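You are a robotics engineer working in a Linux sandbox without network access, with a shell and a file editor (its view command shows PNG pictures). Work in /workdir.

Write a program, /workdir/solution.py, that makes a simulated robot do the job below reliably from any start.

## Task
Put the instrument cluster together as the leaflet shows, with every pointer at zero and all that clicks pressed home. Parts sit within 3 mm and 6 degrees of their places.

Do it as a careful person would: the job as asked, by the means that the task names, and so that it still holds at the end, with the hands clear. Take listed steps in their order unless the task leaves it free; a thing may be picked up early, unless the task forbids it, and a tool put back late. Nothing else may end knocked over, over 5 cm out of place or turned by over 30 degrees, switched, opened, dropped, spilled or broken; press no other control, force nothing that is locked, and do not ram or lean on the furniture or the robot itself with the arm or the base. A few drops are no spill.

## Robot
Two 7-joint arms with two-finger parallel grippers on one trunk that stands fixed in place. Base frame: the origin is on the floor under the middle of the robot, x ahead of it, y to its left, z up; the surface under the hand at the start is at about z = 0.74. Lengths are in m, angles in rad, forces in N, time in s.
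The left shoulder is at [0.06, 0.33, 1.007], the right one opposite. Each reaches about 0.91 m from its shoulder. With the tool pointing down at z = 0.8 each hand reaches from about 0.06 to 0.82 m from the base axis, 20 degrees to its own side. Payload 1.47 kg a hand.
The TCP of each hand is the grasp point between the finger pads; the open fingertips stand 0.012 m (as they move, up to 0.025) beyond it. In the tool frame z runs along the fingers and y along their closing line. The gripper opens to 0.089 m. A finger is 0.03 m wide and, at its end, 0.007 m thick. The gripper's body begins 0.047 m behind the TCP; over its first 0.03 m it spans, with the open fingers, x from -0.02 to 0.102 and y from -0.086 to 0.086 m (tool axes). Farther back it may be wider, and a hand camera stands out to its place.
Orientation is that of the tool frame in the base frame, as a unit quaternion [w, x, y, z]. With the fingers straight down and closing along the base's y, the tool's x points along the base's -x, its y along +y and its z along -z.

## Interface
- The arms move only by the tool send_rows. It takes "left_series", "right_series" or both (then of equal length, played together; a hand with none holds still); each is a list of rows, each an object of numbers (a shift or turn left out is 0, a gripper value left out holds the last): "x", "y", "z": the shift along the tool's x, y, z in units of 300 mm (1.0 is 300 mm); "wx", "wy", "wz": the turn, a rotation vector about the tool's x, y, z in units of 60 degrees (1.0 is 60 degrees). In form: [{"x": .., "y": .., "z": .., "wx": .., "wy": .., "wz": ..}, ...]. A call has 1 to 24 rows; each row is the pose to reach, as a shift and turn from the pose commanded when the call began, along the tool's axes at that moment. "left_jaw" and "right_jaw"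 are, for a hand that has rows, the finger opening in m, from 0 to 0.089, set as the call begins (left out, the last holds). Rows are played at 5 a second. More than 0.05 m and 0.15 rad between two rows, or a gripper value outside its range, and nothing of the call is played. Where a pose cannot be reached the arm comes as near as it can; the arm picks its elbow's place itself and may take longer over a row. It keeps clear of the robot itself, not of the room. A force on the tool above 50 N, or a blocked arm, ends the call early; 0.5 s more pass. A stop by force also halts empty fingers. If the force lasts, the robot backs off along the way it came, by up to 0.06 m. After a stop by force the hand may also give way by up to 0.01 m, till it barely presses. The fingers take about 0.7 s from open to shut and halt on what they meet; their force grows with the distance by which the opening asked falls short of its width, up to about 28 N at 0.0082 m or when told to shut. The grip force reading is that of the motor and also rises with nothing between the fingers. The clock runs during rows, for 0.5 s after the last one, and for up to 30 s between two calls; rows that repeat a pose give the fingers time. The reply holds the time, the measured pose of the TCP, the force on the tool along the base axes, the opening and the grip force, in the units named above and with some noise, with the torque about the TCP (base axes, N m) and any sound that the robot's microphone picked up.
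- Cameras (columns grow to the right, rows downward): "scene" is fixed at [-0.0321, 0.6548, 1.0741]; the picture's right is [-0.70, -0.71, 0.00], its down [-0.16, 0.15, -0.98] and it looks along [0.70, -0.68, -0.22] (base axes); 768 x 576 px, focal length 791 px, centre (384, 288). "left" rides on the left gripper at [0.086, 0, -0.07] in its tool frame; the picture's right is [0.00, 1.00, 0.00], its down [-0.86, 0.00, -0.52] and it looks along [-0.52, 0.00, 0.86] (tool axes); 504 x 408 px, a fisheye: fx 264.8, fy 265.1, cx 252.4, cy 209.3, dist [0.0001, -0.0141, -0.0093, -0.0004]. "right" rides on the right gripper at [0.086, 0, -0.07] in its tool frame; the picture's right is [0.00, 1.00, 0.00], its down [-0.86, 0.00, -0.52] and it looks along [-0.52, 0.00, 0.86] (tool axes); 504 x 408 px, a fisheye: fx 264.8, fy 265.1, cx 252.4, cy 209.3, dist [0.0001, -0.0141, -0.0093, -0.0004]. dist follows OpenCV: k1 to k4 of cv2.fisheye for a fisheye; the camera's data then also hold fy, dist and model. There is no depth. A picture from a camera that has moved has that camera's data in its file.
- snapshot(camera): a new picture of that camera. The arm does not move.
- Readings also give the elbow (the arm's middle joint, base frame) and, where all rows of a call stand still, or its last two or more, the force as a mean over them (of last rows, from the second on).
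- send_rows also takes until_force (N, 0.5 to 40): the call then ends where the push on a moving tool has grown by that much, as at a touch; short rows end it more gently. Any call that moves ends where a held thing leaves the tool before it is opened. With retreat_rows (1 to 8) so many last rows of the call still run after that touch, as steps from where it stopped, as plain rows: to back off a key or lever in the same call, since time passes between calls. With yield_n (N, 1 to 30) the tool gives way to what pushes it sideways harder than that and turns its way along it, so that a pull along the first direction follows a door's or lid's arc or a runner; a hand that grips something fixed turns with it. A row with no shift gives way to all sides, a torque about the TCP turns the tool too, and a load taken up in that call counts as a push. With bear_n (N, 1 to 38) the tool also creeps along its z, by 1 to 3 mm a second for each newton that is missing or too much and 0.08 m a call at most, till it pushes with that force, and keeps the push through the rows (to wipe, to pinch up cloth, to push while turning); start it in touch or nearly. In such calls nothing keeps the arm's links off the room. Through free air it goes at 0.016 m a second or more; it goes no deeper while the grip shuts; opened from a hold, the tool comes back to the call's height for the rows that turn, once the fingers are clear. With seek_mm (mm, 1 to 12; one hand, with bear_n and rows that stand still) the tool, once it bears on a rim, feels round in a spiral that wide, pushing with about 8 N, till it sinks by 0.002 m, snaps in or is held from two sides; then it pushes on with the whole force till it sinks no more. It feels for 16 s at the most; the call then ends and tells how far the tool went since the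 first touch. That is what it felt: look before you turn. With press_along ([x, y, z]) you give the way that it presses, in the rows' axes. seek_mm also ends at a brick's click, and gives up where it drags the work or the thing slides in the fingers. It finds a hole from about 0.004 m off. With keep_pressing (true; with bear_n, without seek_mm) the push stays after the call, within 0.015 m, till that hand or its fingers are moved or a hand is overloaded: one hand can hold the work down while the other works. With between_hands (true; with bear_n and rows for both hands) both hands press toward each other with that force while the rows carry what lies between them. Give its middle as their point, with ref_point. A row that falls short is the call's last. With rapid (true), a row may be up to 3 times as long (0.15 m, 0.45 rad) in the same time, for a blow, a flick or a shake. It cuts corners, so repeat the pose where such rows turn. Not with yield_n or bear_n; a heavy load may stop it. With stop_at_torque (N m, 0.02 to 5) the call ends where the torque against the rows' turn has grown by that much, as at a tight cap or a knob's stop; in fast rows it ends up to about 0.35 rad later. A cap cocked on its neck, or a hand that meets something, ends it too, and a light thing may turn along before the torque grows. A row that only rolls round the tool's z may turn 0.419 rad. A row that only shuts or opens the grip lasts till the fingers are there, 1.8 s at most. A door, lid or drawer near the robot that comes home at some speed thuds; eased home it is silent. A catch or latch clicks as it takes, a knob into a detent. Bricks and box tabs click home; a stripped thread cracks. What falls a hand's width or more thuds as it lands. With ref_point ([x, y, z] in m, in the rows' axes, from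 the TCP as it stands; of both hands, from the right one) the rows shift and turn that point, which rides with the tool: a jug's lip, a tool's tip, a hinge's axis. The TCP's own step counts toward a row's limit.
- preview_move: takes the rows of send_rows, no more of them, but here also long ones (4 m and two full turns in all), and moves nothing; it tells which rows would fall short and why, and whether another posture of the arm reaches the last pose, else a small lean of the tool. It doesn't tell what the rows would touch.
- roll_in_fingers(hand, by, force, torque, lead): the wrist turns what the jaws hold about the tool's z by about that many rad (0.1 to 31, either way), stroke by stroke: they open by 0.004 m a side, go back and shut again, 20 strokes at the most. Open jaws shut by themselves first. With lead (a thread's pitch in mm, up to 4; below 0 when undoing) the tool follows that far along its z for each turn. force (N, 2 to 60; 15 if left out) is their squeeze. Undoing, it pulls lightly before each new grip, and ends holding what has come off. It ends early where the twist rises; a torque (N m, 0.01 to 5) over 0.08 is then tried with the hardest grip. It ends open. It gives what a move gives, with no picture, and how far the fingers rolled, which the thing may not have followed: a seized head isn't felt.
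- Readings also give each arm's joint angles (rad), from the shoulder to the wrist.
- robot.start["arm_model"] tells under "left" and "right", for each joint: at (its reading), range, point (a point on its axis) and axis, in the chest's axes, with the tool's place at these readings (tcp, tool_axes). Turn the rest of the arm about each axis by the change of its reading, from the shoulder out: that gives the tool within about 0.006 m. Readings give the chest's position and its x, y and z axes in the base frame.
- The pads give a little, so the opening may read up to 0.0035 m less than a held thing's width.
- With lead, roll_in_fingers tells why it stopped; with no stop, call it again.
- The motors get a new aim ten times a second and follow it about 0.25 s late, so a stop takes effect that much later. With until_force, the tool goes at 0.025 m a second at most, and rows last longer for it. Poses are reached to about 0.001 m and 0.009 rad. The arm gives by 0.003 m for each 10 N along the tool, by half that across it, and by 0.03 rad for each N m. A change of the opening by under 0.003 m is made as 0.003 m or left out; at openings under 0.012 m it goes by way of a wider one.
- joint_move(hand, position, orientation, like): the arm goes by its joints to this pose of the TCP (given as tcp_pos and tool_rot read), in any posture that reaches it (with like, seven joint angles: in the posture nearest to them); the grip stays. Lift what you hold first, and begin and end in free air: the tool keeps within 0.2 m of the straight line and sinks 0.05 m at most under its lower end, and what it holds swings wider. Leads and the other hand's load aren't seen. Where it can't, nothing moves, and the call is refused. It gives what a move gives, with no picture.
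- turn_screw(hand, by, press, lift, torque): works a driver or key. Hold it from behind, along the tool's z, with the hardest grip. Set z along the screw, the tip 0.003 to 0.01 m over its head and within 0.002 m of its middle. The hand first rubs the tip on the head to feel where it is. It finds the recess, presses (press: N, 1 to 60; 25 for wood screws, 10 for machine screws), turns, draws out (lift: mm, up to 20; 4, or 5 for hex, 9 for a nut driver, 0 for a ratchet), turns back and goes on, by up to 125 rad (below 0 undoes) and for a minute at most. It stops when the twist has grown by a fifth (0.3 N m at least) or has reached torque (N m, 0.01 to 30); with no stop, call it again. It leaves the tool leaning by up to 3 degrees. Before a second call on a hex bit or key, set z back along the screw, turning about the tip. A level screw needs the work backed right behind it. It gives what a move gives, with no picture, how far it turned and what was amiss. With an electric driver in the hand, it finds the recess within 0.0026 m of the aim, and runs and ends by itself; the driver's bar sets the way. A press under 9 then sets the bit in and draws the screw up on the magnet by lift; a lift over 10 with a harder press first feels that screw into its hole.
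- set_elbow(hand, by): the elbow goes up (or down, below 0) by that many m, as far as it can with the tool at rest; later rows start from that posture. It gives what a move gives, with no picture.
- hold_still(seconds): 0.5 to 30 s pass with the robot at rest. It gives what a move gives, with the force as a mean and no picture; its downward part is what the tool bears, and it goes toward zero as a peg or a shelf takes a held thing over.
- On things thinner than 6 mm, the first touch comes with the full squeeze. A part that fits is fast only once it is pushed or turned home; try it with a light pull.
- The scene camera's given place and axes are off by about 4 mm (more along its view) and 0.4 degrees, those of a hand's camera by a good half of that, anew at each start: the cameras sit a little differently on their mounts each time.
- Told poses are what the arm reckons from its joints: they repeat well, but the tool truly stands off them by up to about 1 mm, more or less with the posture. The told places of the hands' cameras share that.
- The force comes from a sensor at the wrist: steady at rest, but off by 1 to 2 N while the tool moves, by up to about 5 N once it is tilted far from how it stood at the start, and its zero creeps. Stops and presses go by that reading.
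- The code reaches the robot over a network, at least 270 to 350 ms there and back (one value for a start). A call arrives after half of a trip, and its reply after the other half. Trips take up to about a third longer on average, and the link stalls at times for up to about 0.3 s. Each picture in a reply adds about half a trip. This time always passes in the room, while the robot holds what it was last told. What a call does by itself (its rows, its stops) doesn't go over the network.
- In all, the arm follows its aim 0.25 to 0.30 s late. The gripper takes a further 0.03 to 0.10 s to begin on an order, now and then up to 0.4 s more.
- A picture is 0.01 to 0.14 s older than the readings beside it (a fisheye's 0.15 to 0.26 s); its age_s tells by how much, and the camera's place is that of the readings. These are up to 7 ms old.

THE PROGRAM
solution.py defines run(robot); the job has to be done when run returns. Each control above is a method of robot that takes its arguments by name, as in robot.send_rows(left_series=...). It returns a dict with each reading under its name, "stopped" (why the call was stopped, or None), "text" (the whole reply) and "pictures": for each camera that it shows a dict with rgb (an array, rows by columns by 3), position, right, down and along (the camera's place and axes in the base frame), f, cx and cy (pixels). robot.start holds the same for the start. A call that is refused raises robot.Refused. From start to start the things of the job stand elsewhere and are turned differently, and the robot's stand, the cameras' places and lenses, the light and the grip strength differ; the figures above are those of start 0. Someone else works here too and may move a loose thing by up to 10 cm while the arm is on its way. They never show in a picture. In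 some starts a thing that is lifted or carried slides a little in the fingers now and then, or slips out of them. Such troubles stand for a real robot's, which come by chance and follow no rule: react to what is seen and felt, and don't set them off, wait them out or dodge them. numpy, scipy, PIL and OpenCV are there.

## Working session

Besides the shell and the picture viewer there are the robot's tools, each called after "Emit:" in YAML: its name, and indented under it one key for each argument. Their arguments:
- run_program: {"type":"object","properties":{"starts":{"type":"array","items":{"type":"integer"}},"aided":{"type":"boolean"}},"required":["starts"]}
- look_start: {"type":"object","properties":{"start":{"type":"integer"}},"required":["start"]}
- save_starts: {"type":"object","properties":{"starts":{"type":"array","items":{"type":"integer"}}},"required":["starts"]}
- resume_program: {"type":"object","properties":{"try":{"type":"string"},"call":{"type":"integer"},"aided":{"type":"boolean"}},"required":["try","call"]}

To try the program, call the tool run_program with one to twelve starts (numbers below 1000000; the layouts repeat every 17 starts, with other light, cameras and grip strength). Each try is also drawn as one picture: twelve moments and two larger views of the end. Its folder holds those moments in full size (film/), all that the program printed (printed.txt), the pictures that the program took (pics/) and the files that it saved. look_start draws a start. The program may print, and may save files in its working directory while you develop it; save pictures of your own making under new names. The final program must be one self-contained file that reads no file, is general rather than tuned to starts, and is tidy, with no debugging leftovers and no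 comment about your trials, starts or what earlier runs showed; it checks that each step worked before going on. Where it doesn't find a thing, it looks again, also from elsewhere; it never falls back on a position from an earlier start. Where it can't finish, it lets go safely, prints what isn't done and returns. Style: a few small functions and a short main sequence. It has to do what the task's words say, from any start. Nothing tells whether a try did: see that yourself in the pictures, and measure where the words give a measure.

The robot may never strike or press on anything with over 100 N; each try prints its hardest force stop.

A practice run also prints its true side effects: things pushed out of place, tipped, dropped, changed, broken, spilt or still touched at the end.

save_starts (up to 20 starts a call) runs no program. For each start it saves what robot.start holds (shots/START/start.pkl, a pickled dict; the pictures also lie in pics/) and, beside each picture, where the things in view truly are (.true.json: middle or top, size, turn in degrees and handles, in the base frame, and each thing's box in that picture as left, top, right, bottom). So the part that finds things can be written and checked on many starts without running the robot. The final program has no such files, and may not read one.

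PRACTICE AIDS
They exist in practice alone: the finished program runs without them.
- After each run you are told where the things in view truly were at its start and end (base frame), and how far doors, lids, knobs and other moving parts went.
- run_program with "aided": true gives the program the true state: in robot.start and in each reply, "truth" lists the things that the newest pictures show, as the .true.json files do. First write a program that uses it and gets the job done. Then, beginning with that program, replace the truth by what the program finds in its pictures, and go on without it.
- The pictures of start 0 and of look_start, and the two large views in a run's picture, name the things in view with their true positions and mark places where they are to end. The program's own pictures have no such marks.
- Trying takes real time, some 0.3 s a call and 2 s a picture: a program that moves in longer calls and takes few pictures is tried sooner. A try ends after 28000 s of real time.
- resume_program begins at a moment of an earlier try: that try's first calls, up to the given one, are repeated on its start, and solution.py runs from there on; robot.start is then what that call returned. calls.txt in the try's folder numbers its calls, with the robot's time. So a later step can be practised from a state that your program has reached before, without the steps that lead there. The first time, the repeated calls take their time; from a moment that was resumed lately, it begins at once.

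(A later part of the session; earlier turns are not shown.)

```bash
cd /workdir && cat src/20_vision.py src/30_hand.py
```

```text
# ---------------------------------------------------------------- pictures

class View:
    """A picture of a hand's camera, with the pose of the tool that took it."""

    def __init__(self, picture, hand):
        self.hand, self.width, self.maps = hand, hand.width, {}
        self.rgb = picture['rgb'].astype(np.float32)
        self.focal = np.array([picture['f'], picture['fy']])
        self.centre = np.array([picture['cx'], picture['cy']])
        self.dist = np.array([*picture['dist'][::-1], 1.0])
        axes = Rotation.from_matrix(np.array([picture[k] for k in ('right', 'down', 'along')]).T)
        self.tool = pose(picture['position'], axes.as_matrix()) @ inv(CAMERA)
        self.gripper = gripper_shape(self.width, grow=1.2)
        red, green, blue = np.log(cv2.GaussianBlur(self.rgb, (0, 0), 0.6) + 3).transpose(2, 0, 1)
        self.tint = np.dstack([red - green, blue - green, green])

    @property
    def camera(self):
        return self.tool @ self.hand.mount

    def project(self, points):
        """Pixels of points given in the camera's frame."""
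        r = np.linalg.norm(points[..., :2], axis=-1) + 1e-12
        angle = np.arctan2(r, points[..., 2])
        return self.centre + self.focal * points[..., :2] * (angle * np.polyval(self.dist, angle ** 2) / r)[..., None]

    def shows(self, points, others=()):
        """Which points of the camera's frame are in the picture and hidden by neither the gripper nor other things."""
        pixels, size = self.project(points), np.array(self.rgb.shape[1::-1])
        seen = ((pixels > 3) & (pixels < size - 4)).all(-1) & (unit(points)[..., 2] > 0.53)
        seen &= ~self.gripper.hides(self.hand.mount[:3, 3], apply(self.hand.mount, points), 0.0)
        for shape, where in others:
            into = inv(where) @ self.camera
            seen &= ~shape.hides(into[:3, 3], apply(into, points))
        return seen

    def white(self):
        """The tint of white in this camera, from the blue of the kit boards."""
        tints, blue = self.tint.reshape(-1, 3), np.array(BLUE[:2])
        for tolerance in (0.25, 0.15, 0.08, 0.05, 0.05):
            near = tints[(np.abs(tints[:, :2] - blue) < tolerance).all(1) & (tints[:, 2] > 3.3)]
            if len(near) < 1500:
                return None
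            blue = np.median(near[:, :2], 0)
        return np.median(near, 0) - (*BLUE[:2], -0.48)

    def likeness(self, colour, pixels):
        """How like a colour the picture is at these pixels, from 0 to 1."""
        if colour not in self.maps:
            u, v, light = (self.tint - self.hand.white).transpose(2, 0, 1)
            off = ((u - colour[0]) ** 2 + (v - colour[1]) ** 2) / colour[2] ** 2
            within = np.clip(0.5 + 4 * np.minimum(light - colour[3], colour[4] - light), 0, 1)
            self.maps[colour] = (within / (1 + off ** 2)).astype(np.float32)
        return sample(self.maps[colour], pixels)

    def find_edges(self, T, edges, reach):
        """For each edge sample the strongest step in colour across it: pixel, normal and weight."""
        points = apply(T, edges[:, :3])
        pixels = self.project(points)
        along = unit(self.project(points + 1e-4 * edges[:, 3:6] @ T[:3, :3].T) - pixels)
        normal = along[:, ::-1] * (1, -1)
        offsets = np.arange(-reach - 1, reach + 1.01, 0.25)
        across = pixels[:, None] + offsets[:, None] * normal[:, None]
        profile = sum(sample(self.rgb, across + k * along[:, None], cv2.INTER_CUBIC) for k in (-1, 0, 1)) / 3
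        step, offsets = profile[:, 6:] - profile[:, :-6], offsets[3:-3]
        strength = np.where(edges[:, 6:] == 0, np.linalg.norm(step, axis=2), edges[:, 6:] * step.sum(2) / 1.7)
        before, here, after = strength[:, :-2], strength[:, 1:-1], strength[:, 2:]
        peaks = np.where((here >= before) & (here > after), here, 0) / (1 + (offsets[1:-1] / reach) ** 2)
        best = np.arange(len(edges)), peaks.argmax(1)
        a, b, c = before[best], here[best], after[best]
        offset = offsets[1:-1][best[1]] + 0.25 * np.clip((a - c) / (2 * (a - 2 * b + c) - 1e-6), -1, 1)
        return pixels + offset[:, None] * normal, normal, np.clip((peaks[best] - 5) / 20, 0, 1)


def sample(image, pixels, how=cv2.INTER_LINEAR):
    return cv2.remap(image, pixels.astype(np.float32), None, how)


# ---------------------------------------------------------------- finding parts

@lru_cache(None)
def template(shape, rest):
    """A resting shape seen from above: its pose over the ground, pixel size, height, and a mask for each colour."""
    T = shape.rests[rest] @ pose(-shape.middle)
    T = pose((0, 0, -apply(T, shape.hull)[:, 2].min())) @ T
    pixel = float(np.clip(shape.radius / MM / 14, 1.1, 3.5))
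    count = int(shape.radius / MM / pixel) + 5
    steps = (np.arange(3 * (2 * count + 1)) - 3 * count - 1) * pixel / 3
    eye = apply(inv(T), (0, 0, 20.0))
    depth, paint = shape.cast(eye, unit(apply(inv(T), grid(steps, steps)) - eye))
    masks = {}
    for k, colour in enumerate(shape.colours):
        inner = (paint == k).astype(np.float32)
        if inner.sum() > 30:
            outer = cv2.dilate(inner, cv2.getStructuringElement(cv2.MORPH_ELLIPSE, (21, 21))) - inner
            masks[colour] = 9 * cv2.resize(inner / inner.sum() - outer / outer.sum(), (2 * count + 1,) * 2,
                                           interpolation=cv2.INTER_AREA)
    return T, pixel, 20 - np.median(depth[paint >= 0]), masks


def sightings(view, shape, ground, centre, reach, count=6):
    """The places within reach mm of a centre that look most like a shape resting at this height, with scores."""
    found = []
    for rest in range(len(shape.rests)):
        T, pixel, height, masks = template(shape, rest)
        steps = np.arange(-reach, reach, pixel)
        plane = grid(steps, steps) + (*centre[:2], ground + height)
        points = apply(inv(view.camera), plane)
        seen, pixels = view.shows(points), view.project(points)
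        layers = {colour: view.likeness(colour, pixels) * seen for colour in masks}
        yaws, scores = np.arange(0, 360, 15 if shape.radius < 0.05 else 4), []
        for yaw in yaws:
            score = 0
            for colour, mask in masks.items():
                about = cv2.getRotationMatrix2D((len(mask) // 2,) * 2, -float(yaw), 1)
                score += cv2.filter2D(layers[colour], -1, cv2.warpAffine(mask, about, mask.shape),
                                      borderType=cv2.BORDER_CONSTANT) / len(masks)
            scores.append(score)
        best, way = np.max(scores, 0), yaws[np.argmax(scores, 0)]
        for _ in range(count):
            row, column = np.unravel_index(best.argmax(), best.shape)
            place = pose((*plane[row, column, :2], ground)) @ turn(z=way[row, column]) @ T
            found.append((float(best[row, column]), place))
            cv2.circle(best, (int(column), int(row)), int(shape.radius / MM / pixel), -1, -1)
    return sorted(found, key=lambda item: -item[0])


def fit_edges(pairs, place, spread, reaches):
    """Finds the parameters x for which the marks of shapes best match pictures.

    pairs holds (view, shape, other things in the way); place(x) gives each shape's pose in
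    its camera, and spread how far each parameter is expected to be from zero.
    Returns x and the share of the edges that were found where they belong.
    """
    spread = np.asarray(spread, float)
    x, share = np.zeros(len(spread)), 0.0
    for reach in reaches:
        found = []
        for k, ((view, shape, others), T) in enumerate(zip(pairs, place(x))):
            edges = shape.marks
            if others is not None:
                edges = edges[~shape.hides(inv(T)[:3, 3], edges[:, :3]) & view.shows(apply(T, edges[:, :3]), others)]
            if len(edges) > 8:
                found.append((k, view, edges[:, :3], *view.find_edges(T, edges, reach)))
        if not found:
            return x, 0.0

        def misses(x):
            poses = place(x)
            return np.concatenate([((view.project(apply(poses[k], points)) - pixels) * normal).sum(1)
                                   for k, view, points, pixels, normal, _ in found])
        clear = np.concatenate([f[-1] for f in found])
        miss, change = misses(x), np.zeros(len(x))
        slopes = np.stack([(misses(x + 0.01 * e) - miss) / 0.01 for e in np.eye(len(x))], 1)
        for scale in (0.6, 0.4, 0.25, 0.2, 0.2):
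            weight = 4 * clear / (1 + ((miss + slopes @ change) / (scale * reach)) ** 2) ** 2
            change = -np.linalg.solve(slopes.T * weight @ slopes + np.diag(spread ** -2),
                                      slopes.T * weight @ miss + x / spread ** 2)
        x = x + change
        share = np.mean((clear > 0.15) & (np.abs(miss + slopes @ change) < 0.7))
    return x, share


def nudge(x):
    return shift(*x[:3]) @ turn(*x[3:6])


FIXED = 1e-3
FLAT = (5, 5, 2, FIXED, FIXED, 4)
FREE = (5, 5, 5, 3, 3, 4)
WIDE, NARROW = (7, 5, 3.5, 2.5, 1.5, 1.5), (3, 2, 1.5, 1.5)


def locate(views, shape, guess, spread=FLAT, reaches=WIDE, others=()):
    """A part's pose near a guess, by its edges, and how well it matches; spread is along and about its axes."""
    cameras = [inv(view.camera) @ guess for view in views]
    x, share = fit_edges([(view, shape, others) for view in views],
                         lambda x: [C @ nudge(x) for C in cameras], spread, reaches)
    return guess @ nudge(x), share


class Patch:
    """The part of a picture round a small thing: rays, and for each colour the evidence along them."""

    def __init__(self, view, shape, guess, colours, others):
        centre, half = apply(inv(view.camera) @ guess, shape.middle), shape.radius / MM + 6
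        self.shape, self.eye, self.distance = shape, view.camera[:3, 3], np.linalg.norm(centre)
        across = unit(np.cross(centre, (0.4, 1, 0)))
        facing = pose(centre, np.transpose([across, np.cross(unit(centre), across), unit(centre)]))
        steps = np.linspace(-half, half, 90)
        points = apply(facing, grid(steps, steps))
        seen, pixels = view.shows(points, others), view.project(points)
        self.rays, self.cell = unit(points[seen]) @ view.camera[:3, :3].T, (steps[1] - steps[0]) ** 2
        self.evidence = np.array([(view.likeness(colour, pixels)[seen] - 0.5) * (colour in colours)
                                  for colour in shape.colours] + [np.zeros(seen.sum())])

    def paint(self, T):
        """The colour that the shape shows along each ray at this pose, and the evidence for it in mm^2."""
        paint = self.shape.cast(apply(inv(T), self.eye), self.rays @ T[:3, :3])[1]
        scale = (np.linalg.norm(apply(T, self.shape.middle) - self.eye) / self.distance) ** 2
        return paint, self.evidence[paint, np.arange(len(paint))] * self.cell * scale


def match(views, shape, guess, spread, colours=None, others=()):
    """A small part's pose near a guess, by its colours, and how well it matches."""
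    colours, spread = colours or shape.colours, np.array(spread, float)
    patches = [Patch(view, shape, guess, colours, others) for view in views]
    axes = np.diag(np.minimum(spread, [1.5] * 3 + [8] * 3))[spread > FIXED]

    def posed(steps):
        return guess @ pose(shape.middle) @ nudge(steps @ axes) @ pose(-shape.middle)

    def cost(steps):
        return 0.5 * ((steps @ axes / spread) ** 2).sum() - sum(p.paint(posed(steps))[1].sum() for p in patches)
    steps = np.zeros(len(axes))
    for size in (1.5, 0.4):
        simplex = np.vstack([steps, steps + size * np.eye(len(axes))])
        steps = minimize(cost, steps, method='Nelder-Mead',
                         options=dict(initial_simplex=simplex, xatol=size / 12, fatol=1.0, maxfev=160)).x
    fits = [0.5 + evidence.sum() / patch.cell / max(np.isin(paint, counted).sum(), 1)
            for patch in patches for paint, evidence in [patch.paint(posed(steps))]
            for counted in [[shape.colours.index(colour) for colour in colours]] if (paint >= 0).sum() > 60]
    return posed(steps), min(fits, default=0.0)


def calibrate(hand, views, housing, circuit):
    """Finds how the camera sits on its hand from its own fingers and the level housing and circuit board."""
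    pairs = [(view, shape, others) for view in views
             for shape, others in ((gripper_shape(view.width), None), (HOUSING, ()), (CIRCUIT, ()))]
    start = hand.mount

    def place(x):
        mount = inv(start @ nudge(x))
        parts = [T @ shift(*p[:3]) @ turn(z=p[3]) for T, p in ((housing, x[6:10]), (circuit, x[10:14]))]
        return [mount @ T for view in views for T in (np.eye(4), *(inv(view.tool) @ part for part in parts))]
    x, share = fit_edges(pairs, place, [3, 3, 5, 0.4, 0.4, 0.4] + [6, 6, 6, 3] * 2, (14, 10) + WIDE)
    hand.mount = start @ nudge(x)
    return x, share


# ---------------------------------------------------------------- arms

class Arm:
    """Forward and inverse kinematics from the robot's own arm model."""

    def __init__(self, start, side):
        model = start['arm_model'][side]
        self.chest = pose(start['chest position'], np.array(start['chest axes']).T)
        self.zero, self.limits = np.array(model['at']), np.array(model['range']).T
        self.points, self.axes = np.array(model['point']), unit(np.array(model['axis']))
        self.tool = pose(model['tcp'], Rotation.from_matrix(np.array(model['tool_axes']).T).as_matrix())
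        self.shoulder = apply(self.chest, self.points[0])
        self.sense = 1 if side == 'left' else -1

    def forward(self, q):
        """The tool's pose and its Jacobian."""
        T, points, axes = self.chest, [], []
        for point, axis, angle in zip(self.points, self.axes, q - self.zero):
            points.append(apply(T, point))
            axes.append(T[:3, :3] @ axis)
            joint = spin(axis * angle)
            joint[:3, 3] = point - joint[:3, :3] @ point
            T = T @ joint
        T = T @ self.tool
        return T, np.vstack([np.cross(axes, T[:3, 3] - points).T, np.transpose(axes)])

    def spare(self, T):
        """How much reach is left at this pose, in m."""
        to_shoulder = self.shoulder - apply(T, (0, 0, -0.247))
        along = to_shoulder @ T[:3, 2]
        return 0.648 - np.hypot(along, np.sqrt(max(to_shoulder @ to_shoulder - along ** 2, 0)) - 0.076)

    def posture(self, T):
        """Joint angles for a pose with the elbow up and clear of the joint limits, or None."""
        way = apply(T, (0, 0, -0.247)) - self.shoulder
        azimuth = np.arctan2(way[1], way[0])
        roll = (self.sense * (np.arctan2(-T[1, 0], -T[0, 0]) - azimuth)) % (2 * np.pi) - np.pi
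        low, high = self.limits[0] + 0.25, self.limits[1] - 0.25
        for last in (roll, -roll, 0.0):
            q = np.array([-self.sense * azimuth, 0.4, 0.0, 1.9, 0.0, 0.9, np.clip(last, low[6], high[6])])
            for step in range(40):
                now, jacobian = self.forward(q)
                error = np.r_[T[:3, 3] - now[:3, 3], 0.3 * rotvec(T @ inv(now))]
                jacobian[3:] *= 0.3
                wish = np.where((q < low) | (q > high), 0.1, [0, 0, 1e-2, 0, 0, 0, 0]) * (step < 30)
                goal = np.clip(q * [1, 1, 0, 1, 1, 1, 1], low, high)
                change = np.linalg.solve(jacobian.T @ jacobian + np.diag(wish ** 2 + 2e-4),
                                         jacobian.T @ error + wish ** 2 * (goal - q))
                q = q + change * min(1, 0.4 / (np.abs(change).max() + 1e-9))
            if np.linalg.norm(error) < 1e-3 and (q > low - 0.12).all() and (q < high + 0.12).all():
                return q
        return None


class Hand:
    """One arm with its gripper and camera."""

    def __init__(self, robot, side):
        self.robot, self.side, self.arm = robot, side, Arm(robot.start, side)
        self.mount, self.heard = CAMERA, ''
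        self.note(robot.start)
        self.aim = self.pose

    def note(self, reply):
        """Takes over the readings of a reply."""
        w, x, y, z = reply[self.side + '_tool_rot']
        self.pose = pose(reply[self.side + '_tcp_pos'], Rotation.from_quat([x, y, z, w]).as_matrix())
        self.force = np.array(reply[self.side + '_ft_force'])
        self.width = reply[self.side + '_grip_width'] / MM
        self.text, self.stopped = reply['text'], reply['stopped']

    def rows(self, path):
        steps = [inv(self.aim) @ T for T in path]
        return [dict(zip(('x', 'y', 'z', 'wx', 'wy', 'wz'),
                         np.r_[step[:3, 3] / 0.3, rotvec(step) / (np.pi / 3)].tolist())) for step in steps]

    def arrive(self, reply, goal, on_line=True):
        """Keeps track of the commanded pose after a move; tells whether the goal was reached."""
        self.note(reply)
        if 'out of reach' in self.text or not on_line:
            self.aim = self.pose
            return False
        if self.stopped:
            way = goal[:3, 3] - self.aim[:3, 3]
            done = (self.pose[:3, 3] - self.aim[:3, 3]) @ way / (way @ way + 1e-9)
            goal = blend(self.aim, goal, np.clip(done, 0, 1))
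        self.aim = goal
        return not self.stopped

    def move(self, goal, jaw=None, step=30.0, rest=0, **options):
        """Goes straight to a pose, by step mm a row, and rests there for some rows."""
        while True:
            distance, angle = apart(self.aim, goal)
            count = max(1, int(np.ceil(max(distance / step, angle / 7))))
            path = [blend(self.aim, goal, (k + 1) / count) for k in range(min(count, 24 - rest))]
            last = len(path) == count
            order = {self.side + '_series': self.rows(path + [goal] * (rest * last)), **options}
            if jaw is not None:
                order[self.side + '_jaw'] = float(np.clip(jaw * MM, 0, 0.089))
            reached = self.arrive(self.robot.send_rows(**order), path[-1], 'bear_n' not in options)
            if last or not reached:
                return reached

    def travel(self, goal):
        """Goes through free air by the joints."""
        q = self.arm.posture(goal)
        if q is None:
            raise Trouble('a pose is out of reach')
        x, y, z, w = Rotation.from_matrix(goal[:3, :3]).as_quat()
        self.note(self.robot.joint_move(hand=self.side, position=goal[:3, 3].tolist(),
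                                        orientation=[w, x, y, z], like=q.tolist()))
        self.aim = goal

    def jaw(self, width):
        self.move(self.aim, jaw=width, rest=2)

    def look(self):
        view = View(self.robot.snapshot(camera=self.side)['pictures'][self.side], self)
        self.pose = view.tool
        return view
```

```bash
cd /workdir && for f in dev.py devlog.py geo.py sheet.py t8.py t9.py lp.py pr.sh mk.sh; do echo "### $f"; cat $f; done; ls runs
```

```text
### dev.py
"""offline helpers: exec the sources, rebuild views from logs"""
import glob,sys,types
import numpy as np
from PIL import Image
import geo
from geo import loadlog,withrgb,rundir
from sheet import tile
np.set_printoptions(suppress=True,precision=3,linewidth=200)
for _f in sorted(glob.glob('/workdir/src/*.py')): exec(compile(open(_f).read(),_f,'exec'))
class FakeHand:
    def __init__(s,side): s.side=side; s.mount=CAMERA; s.width=88.9; s.white=None
def views_of(n,hands=None):
    hands=hands or {c:FakeHand(c) for c in('left','right')}; out=[]
    for i,name,kw,d in loadlog(n):
        for c in hands:
            if c+'_grip_width' in d: hands[c].width=d[c+'_grip_width']*1e3
            if c in d['pictures'] and 'file' in d['pictures'][c]:
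                v=View(withrgb(d['pictures'][c]),hands[c]); v.call=i; v.side=c; v.truth=d.get('truth'); out.append(v)
    return out,hands
def at(x,y,z,yaw=-90): return pose((x,y,z))@turn(z=yaw)
def show(T): return np.r_[T[:3,3]*1e3,heading(T),np.degrees(np.arccos(np.clip(T[2,2],-1,1)))].round(2)
def overlay(v,items,k=3,crop=None,gamma=0.75):
    im=cv2.resize((255*(v.rgb/255)**gamma).astype(np.uint8),None,fx=k,fy=k,interpolation=cv2.INTER_CUBIC); px=[]
    for j,(shape,T) in enumerate(items):
        C=inv(v.camera)@T; E=shape.marks if shape.marks is not None else shape.hull; P=apply(C,E[:,:3]); ok=v.shows(P)
        for u,o in zip(v.project(P),ok):
            cv2.circle(im,(int((u[0]+.5)*k),int((u[1]+.5)*k)),1,[(255,0,0),(255,255,0),(0,255,255),(255,0,255)][j%4] if o else (90,90,255),-1)
        px.append(v.project(P).mean(0))
    if crop:
        im=np.pad(im,((crop,crop),(crop,crop),(0,0))); c=np.clip((px[0]*k).astype(int),0,[504*k,408*k])+crop; im=im[c[1]-crop//2:c[1]+crop//2,c[0]-crop//2:c[0]+crop//2]
    return np.ascontiguousarray(im[::-1,::-1])
import pickle
def survey(n):
    d=glob.glob('/workdir/runs/01[67]_start%d'%n)[0]; f=open(d+'/log.pkl','rb'); hands={c:FakeHand(c) for c in('left','right')}; V=[]; truth={}
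    while True:
        try: i,name,kw,r=pickle.load(f)
        except EOFError: break
        for t in r.get('truth') or []: truth[(t['name'],tuple(t['centre']))]=t
        for c in hands:
            if c in r['pictures']:
                p=dict(r['pictures'][c]); p['rgb']=np.array(Image.open(d+'/lp/'+p['key']).convert('RGB')); v=View(p,hands[c]); v.call=i; v.side=c; V.append(v)
    return V,hands,list(truth.values())
def named(truth,word): return [t for t in truth if word in t['name']]
def zoomed(v,P,size=40,px=200):
    g=(np.arange(px)+.5)*size/px-size/2
    W=np.array(P)+np.stack(np.broadcast_arrays(-g[:,None],-g[None,:],0),-1)*MM
    return np.clip(sample(v.rgb,v.project(apply(inv(v.camera),W)),cv2.INTER_CUBIC),0,255).astype(np.uint8)
def best_view(V,P):
    def cost(v):
        c=apply(inv(v.camera),np.array([P])); return np.linalg.norm(c)/max(unit(c)[0,2],.1)+(0 if v.shows(c)[0] else 9)
    return min(V,key=cost)

def off(A,B):
    D=inv(A)@B; return np.r_[D[:3,3]*1e3,np.degrees(rotvec(D))].round(2)
def truepose(t,shape):
    return pose(t['centre'])@turn(z=t['yaw'])@pose(-shape.middle)
def ready(n):
    "survey views of a layout with calibrated, white balanced hands"
    V,hands,T=survey(n); V=[v for v in V if v.call>0]; H=truepose(named(T,'housing')[0],HOUSING)
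    for c,h in hands.items():
        W=[v for v in V if v.side==c]; h.white=W[-2].white(); h.cal=calibrate(h,W[-2:],H,H@shift(0,150,-16.4))
        h.housing=locate(W[-2:],HOUSING,H)[0]
    return V,hands,T,H
### devlog.py


import pickle as _pk, glob as _glob, os as _os
from PIL import Image as _Image
np.set_printoptions(suppress=True,precision=3,linewidth=200)
def show(T): return np.r_[T[:3,3]*1e3,heading(T),np.degrees(np.arccos(np.clip(T[2,2],-1,1)))].round(2)
def off(A,B):
    D=inv(A)@B; return np.r_[D[:3,3]*1e3,np.degrees(rotvec(D))].round(2)
def at(x,y,z,yaw=-90): return pose((x,y,z))@turn(z=yaw)
class Logged:
    """development only: records every call and reply; replays an earlier log up to a call"""
    def __init__(s,robot,replay=None):
        s._r=robot; s.Refused=robot.Refused; s.n=0; s.f=open('log.pkl','wb'); s.old=[]; _os.makedirs('lp',exist_ok=True)
        if replay:
            s.dir=sorted(_glob.glob('/workdir/runs/%03d_*'%replay[0]))[0]; f=open(s.dir+'/log.pkl','rb')
            s.old=[_pk.load(f) for k in range(replay[1]+1)]
            s.start=s._old('start',{})
        else:
            s.start=robot.start; s._put('start',{},robot.start)
    def _old(s,name,kw):
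        n,was,kw0,d=s.old[s.n]
        assert was==name,(n,was,name)
        _pk.dump((n,was,kw0,d),s.f); s.f.flush()
        if 'refused' in d: raise s.Refused(d['refused'])
        d=dict(d); d['pictures']={c:dict(p,rgb=np.array(_Image.open(_glob.glob('/workdir/runs/*/lp/'+p['key'])[0]).convert('RGB'))) for c,p in d['pictures'].items()}
        return d
    def _put(s,name,kw,r):
        d={k:v for k,v in r.items() if k!='pictures'}; d['pictures']={}
        for c,p in (r.get('pictures') or {}).items():
            key='%03d_%s_%s.png'%(s.n,c,_os.urandom(3).hex()); cv2.imwrite('lp/'+key,p['rgb'][...,::-1],[cv2.IMWRITE_PNG_COMPRESSION,1])
            d['pictures'][c]=dict({a:b for a,b in p.items() if a!='rgb'},key=key)
        _pk.dump((s.n,name,kw,d),s.f); s.f.flush()
    def __getattr__(s,name):
        fn=getattr(s._r,name)
        def call(**kw):
            s.n+=1
            if s.n<len(s.old): return s._old(name,kw)
            try: r=fn(**kw)
            except s.Refused as e:
                s._put(name,kw,{'refused':str(e)}); raise
            s._put(name,kw,r); return r
        return call
def told(h):
    import re
    t=[l for l in h.text.split('\n') if not re.match(r'(left_|right_|time_s|chest|.* joints allow)',l)]
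    print('  ',h.robot.n,h.side,show(h.pose)[:3],'F',h.force,'w',round(h.width,1),' | '.join(t)[:400])
### geo.py
import numpy as np, cv2, json, pickle
from PIL import Image
def loadpic(path):
    p=json.load(open(path.replace('.png','.json')))
    p={k:(np.array(v) if isinstance(v,list) else v) for k,v in p.items()}
    p['rgb']=np.array(Image.open(path).convert('RGB'))
    return p
def camR(p): return np.array([p['right'],p['down'],p['along']],float)
def project(p,P):
    P=np.asarray(P,float); c=(P-p['position'])@camR(p).T
    if 'dist' in p:
        r=np.hypot(c[...,0],c[...,1]); th=np.arctan2(r,c[...,2]); k=p['dist']; t2=th*th
        d=th*(1+t2*(k[0]+t2*(k[1]+t2*(k[2]+t2*k[3]))))/np.maximum(r,1e-12)
        return np.stack([p['cx']+p['f']*c[...,0]*d,p['cy']+p['fy']*c[...,1]*d],-1)
    return np.stack([p['cx']+p['f']*c[...,0]/c[...,2],p['cy']+p['f']*c[...,1]/c[...,2]],-1)
def ray(p,uv):
    uv=np.asarray(uv,float)
    x=(uv[...,0]-p['cx'])/p['f']; y=(uv[...,1]-p['cy'])/p.get('fy',p['f'])
    if 'dist' in p:
        d=np.hypot(x,y); th=d.copy(); k=p['dist']
        for _ in range(12):
            t2=th*th; th=d/(1+t2*(k[0]+t2*(k[1]+t2*(k[2]+t2*k[3]))))
        s=np.sin(th)/np.maximum(d,1e-12); c=np.stack([x*s,y*s,np.cos(th)],-1)
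    else:
        c=np.stack([x,y,np.ones_like(x)],-1); c/=np.linalg.norm(c,axis=-1,keepdims=True)
    return c@camR(p)
def onplane(p,uv,z):
    d=ray(p,uv); t=(z-p['position'][2])/d[...,2]
    return p['position']+d*t[...,None]
def tri(obs):
    A=np.zeros((3,3)); b=np.zeros(3)
    for p,uv in obs:
        d=ray(p,uv); M=np.eye(3)-np.outer(d,d); A+=M; b+=M@p['position']
    X=np.linalg.solve(A,b)
    return X,[float(np.linalg.norm(project(p,X)-uv)) for p,uv in obs]
def warp(p,origin,u,v,w,h,res,interp=cv2.INTER_CUBIC):
    """picture of the plane origin+a*u+b*v, centred, a to the right, b down"""
    a=(np.arange(int(w/res))+.5)*res-w/2; b=(np.arange(int(h/res))+.5)*res-h/2
    P=np.asarray(origin,float)+a[None,:,None]*np.asarray(u,float)+b[:,None,None]*np.asarray(v,float)
    uv=project(p,P).astype(np.float32)
    return cv2.remap(p['rgb'],uv[...,0],uv[...,1],interp)
def zoom(p,P,size=0.04,px=360,up=(0,0,1)):
    """virtual pinhole view centred at P, size m wide at P"""
    P=np.asarray(P,float); d=P-p['position']; d/=np.linalg.norm(d)
    r=np.cross(d,up); r/=np.linalg.norm(r); dn=np.cross(d,r)
    return warp(p,P,r,dn,size,size,size/px)
import glob
def rundir(n): return sorted(glob.glob(f'/workdir/runs/{n:03d}_*'))[0]
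def loadlog(n):
    out=[]; f=open(rundir(n)+'/log.pkl','rb')
    while True:
        try: out.append(pickle.load(f))
        except EOFError: break
    files=sorted(glob.glob(rundir(n)+'/pics/*.png')); q={c:[x for x in files if x.endswith(c+'.png')] for c in('left','right','scene')}
    for i,name,kw,d in out:
        for c,p in d['pictures'].items():
            if 'key' in p: p['file']=glob.glob('/workdir/runs/*/lp/'+p['key'])[0]
            elif q[c]: p['file']=q[c].pop(0)
    return out
def withrgb(p):
    p=dict(p); p['rgb']=np.array(Image.open(p['file']).convert('RGB')); return p
### sheet.py
import sys,glob
from geo import *
def sheet(files,out,cols=3,k=1.0,box=None,flip=True):
    ims=[]
    for f in files:
        im=np.array(Image.open(f).convert('RGB'))
        if flip and 'scene' not in f: im=im[::-1,::-1]
        if box: im=im[box[1]:box[3],box[0]:box[2]]
        im=np.ascontiguousarray(cv2.resize(im,None,fx=k,fy=k,interpolation=cv2.INTER_CUBIC if k>=1 else cv2.INTER_AREA))
        cv2.putText(im,f.split('/')[-1][:-4],(2,14),0,0.5,(255,255,0),1)
        ims.append(im)
    tile(ims,out,cols)
def tile(ims,out,cols):
    h=max(i.shape[0] for i in ims); w=max(i.shape[1] for i in ims); rows=-(-len(ims)//cols)
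    W=np.zeros((rows*h,cols*w,3),np.uint8)
    for j,i in enumerate(ims): W[j//cols*h:j//cols*h+i.shape[0],j%cols*w:j%cols*w+i.shape[1]]=i
    Image.fromarray(W).save(out)
if __name__=='__main__':
    run=glob.glob(f'runs/{sys.argv[1]}*')[0]; a,b=map(int,sys.argv[2:4])
    fs=sorted(glob.glob(run+'/pics/*.png'))[a:b]
    sheet(fs,sys.argv[4] if len(sys.argv)>4 else 'v/a.png')
### t8.py
from dev import *
import time
for n in range(17):
    V,hands,T,H=ready(n)
    L=[v for v in V if v.side=='left']
    print(n,'cal',[ (h.cal[0][:6].round(1).tolist(),round(h.cal[1],2)) for h in hands.values()],[off(H,h.housing)[[0,1,2,5]].round(1).tolist() for h in hands.values()])
    print('    white spread',np.ptp([w for w in (v.white() for v in L) if w is not None],axis=0).round(2))
### t9.py
from dev import *
import time
kinds={'lamp':(LAMP,'left'),'display':(DISPLAY,'left'),'button':(BUTTON,'left'),'long':(LONG,'left'),'short':(SHORT,'left'),'dial pl':(DIAL,'left'),'hood':(HOOD,'right'),'lens':(LENS,'right'),'housing':(HOUSING,'left'),'circuit':(CIRCUIT,'left'),'leaflet':(FOOT,'left')}
want=sys.argv[1].split(',')
for n in range(17):
    V,hands,T,H=ready(n)
    for word in want:
        shape,side=kinds[word]; t0=time.time(); S=[]
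        ground={'circuit':.760,'lens':.757,'long':.754,'short':.754,'leaflet':.74}.get(word,.748)
        for v in [v for v in V if v.side==side and v.call<=(18 if side=='left' else 5)]:
            c=v.camera; S+=[(s,P,v.call) for s,P in sightings(v,shape,ground,c[:3,3]+c[:3,2]*.2*[1,1,0],260 if shape.radius<.05 else 400)]
        S.sort(key=lambda a:-a[0]); K=[]
        for s,P,c in S:
            m=apply(P,shape.middle)
            if all(np.linalg.norm(m-apply(Q,shape.middle))>max(.018,shape.radius*.7) for _,Q,_ in K): K.append((s,P,c))
        tr=named(T,word); out=[]; false=[]
        for s,P,c in K[:len(tr)+3]:
            m=apply(P,shape.middle); d=[np.linalg.norm((m-t['centre'])[:2])*1e3 for t in tr]
            if d and min(d)<14:
                t=tr[int(np.argmin(d))]; out.append('%.2f/%.0fmm/%+.0f'%(s,min(d),(heading(P)-t['yaw']+180)%360-180))
            else: false.append('%.2f@%s'%(s,(apply(inv(H),m)[:2]*1e3).round().astype(int))+('%.0f'%heading(P) if word=='leaflet' else ''))
        print(n,word,' '.join(out),'| MISSED' if len(out)<len(tr) else '|',' '.join(false[:2]),'%.1fs'%(time.time()-t0))
### lp.py
"""lp.py RUN call,call,... [k] [x0 y0 x1 y1]: sheet of logged pictures (turned 180)"""
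import sys,glob
from sheet import sheet
from geo import rundir
r=rundir(int(sys.argv[1])); fs=sorted(glob.glob(r+'/lp/*.png'))
if '-' in sys.argv[2]:
    a,b=map(int,sys.argv[2].split('-')); fs=[f for f in fs if a<=int(f.split('/')[-1].split('_')[0])<=b]
else: fs=[f for c in sys.argv[2].split(',') for f in fs if int(f.split('/')[-1].split('_')[0])==int(c)]
k=float(sys.argv[3]) if len(sys.argv)>3 else 1; box=list(map(int,sys.argv[4:8])) or None
w=(box[2]-box[0] if box else 504)*k
sheet(fs,'v/a.png',cols=max(1,min(len(fs),int(1560//w))),k=k,box=box); print([f.split('/')[-1][:9] for f in fs])
### pr.sh
#!/bin/bash
# pr.sh RUN : printed text after the last ----- mark
awk '/^-----/{n=NR} {a[NR]=$0} END{for(i=n+1;i<=NR;i++)print a[i]}' /workdir/runs/$(printf %03d $1)_*/printed.txt | sed 's/[a-z]* joints allow a turn[^]]*]//; s/the force on the tool changed by.*//' | cut -c1-${2:-220}
### mk.sh
#!/bin/bash
# mk.sh [experiment.py]: sources + dev logger + experiment -> solution.py
cd /workdir
if [ -z "$1" ]; then cat src/*.py > solution.py; else cat src/*.py devlog.py "$@" > solution.py; fi
python3 -m py_compile solution.py
002_start0
003_start0
004_start0
005_start0
006_start0
007_start0
008_start0
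009_start0
010_start0
011_start0
012_start0
013_start0
014_start0
015_start0
016_start1
016_start10
016_start11
016_start12
016_start2
016_start3
016_start4
016_start5
016_start6
016_start7
016_start8
016_start9
017_start0
017_start13
017_start14
017_start15
017_start16
```

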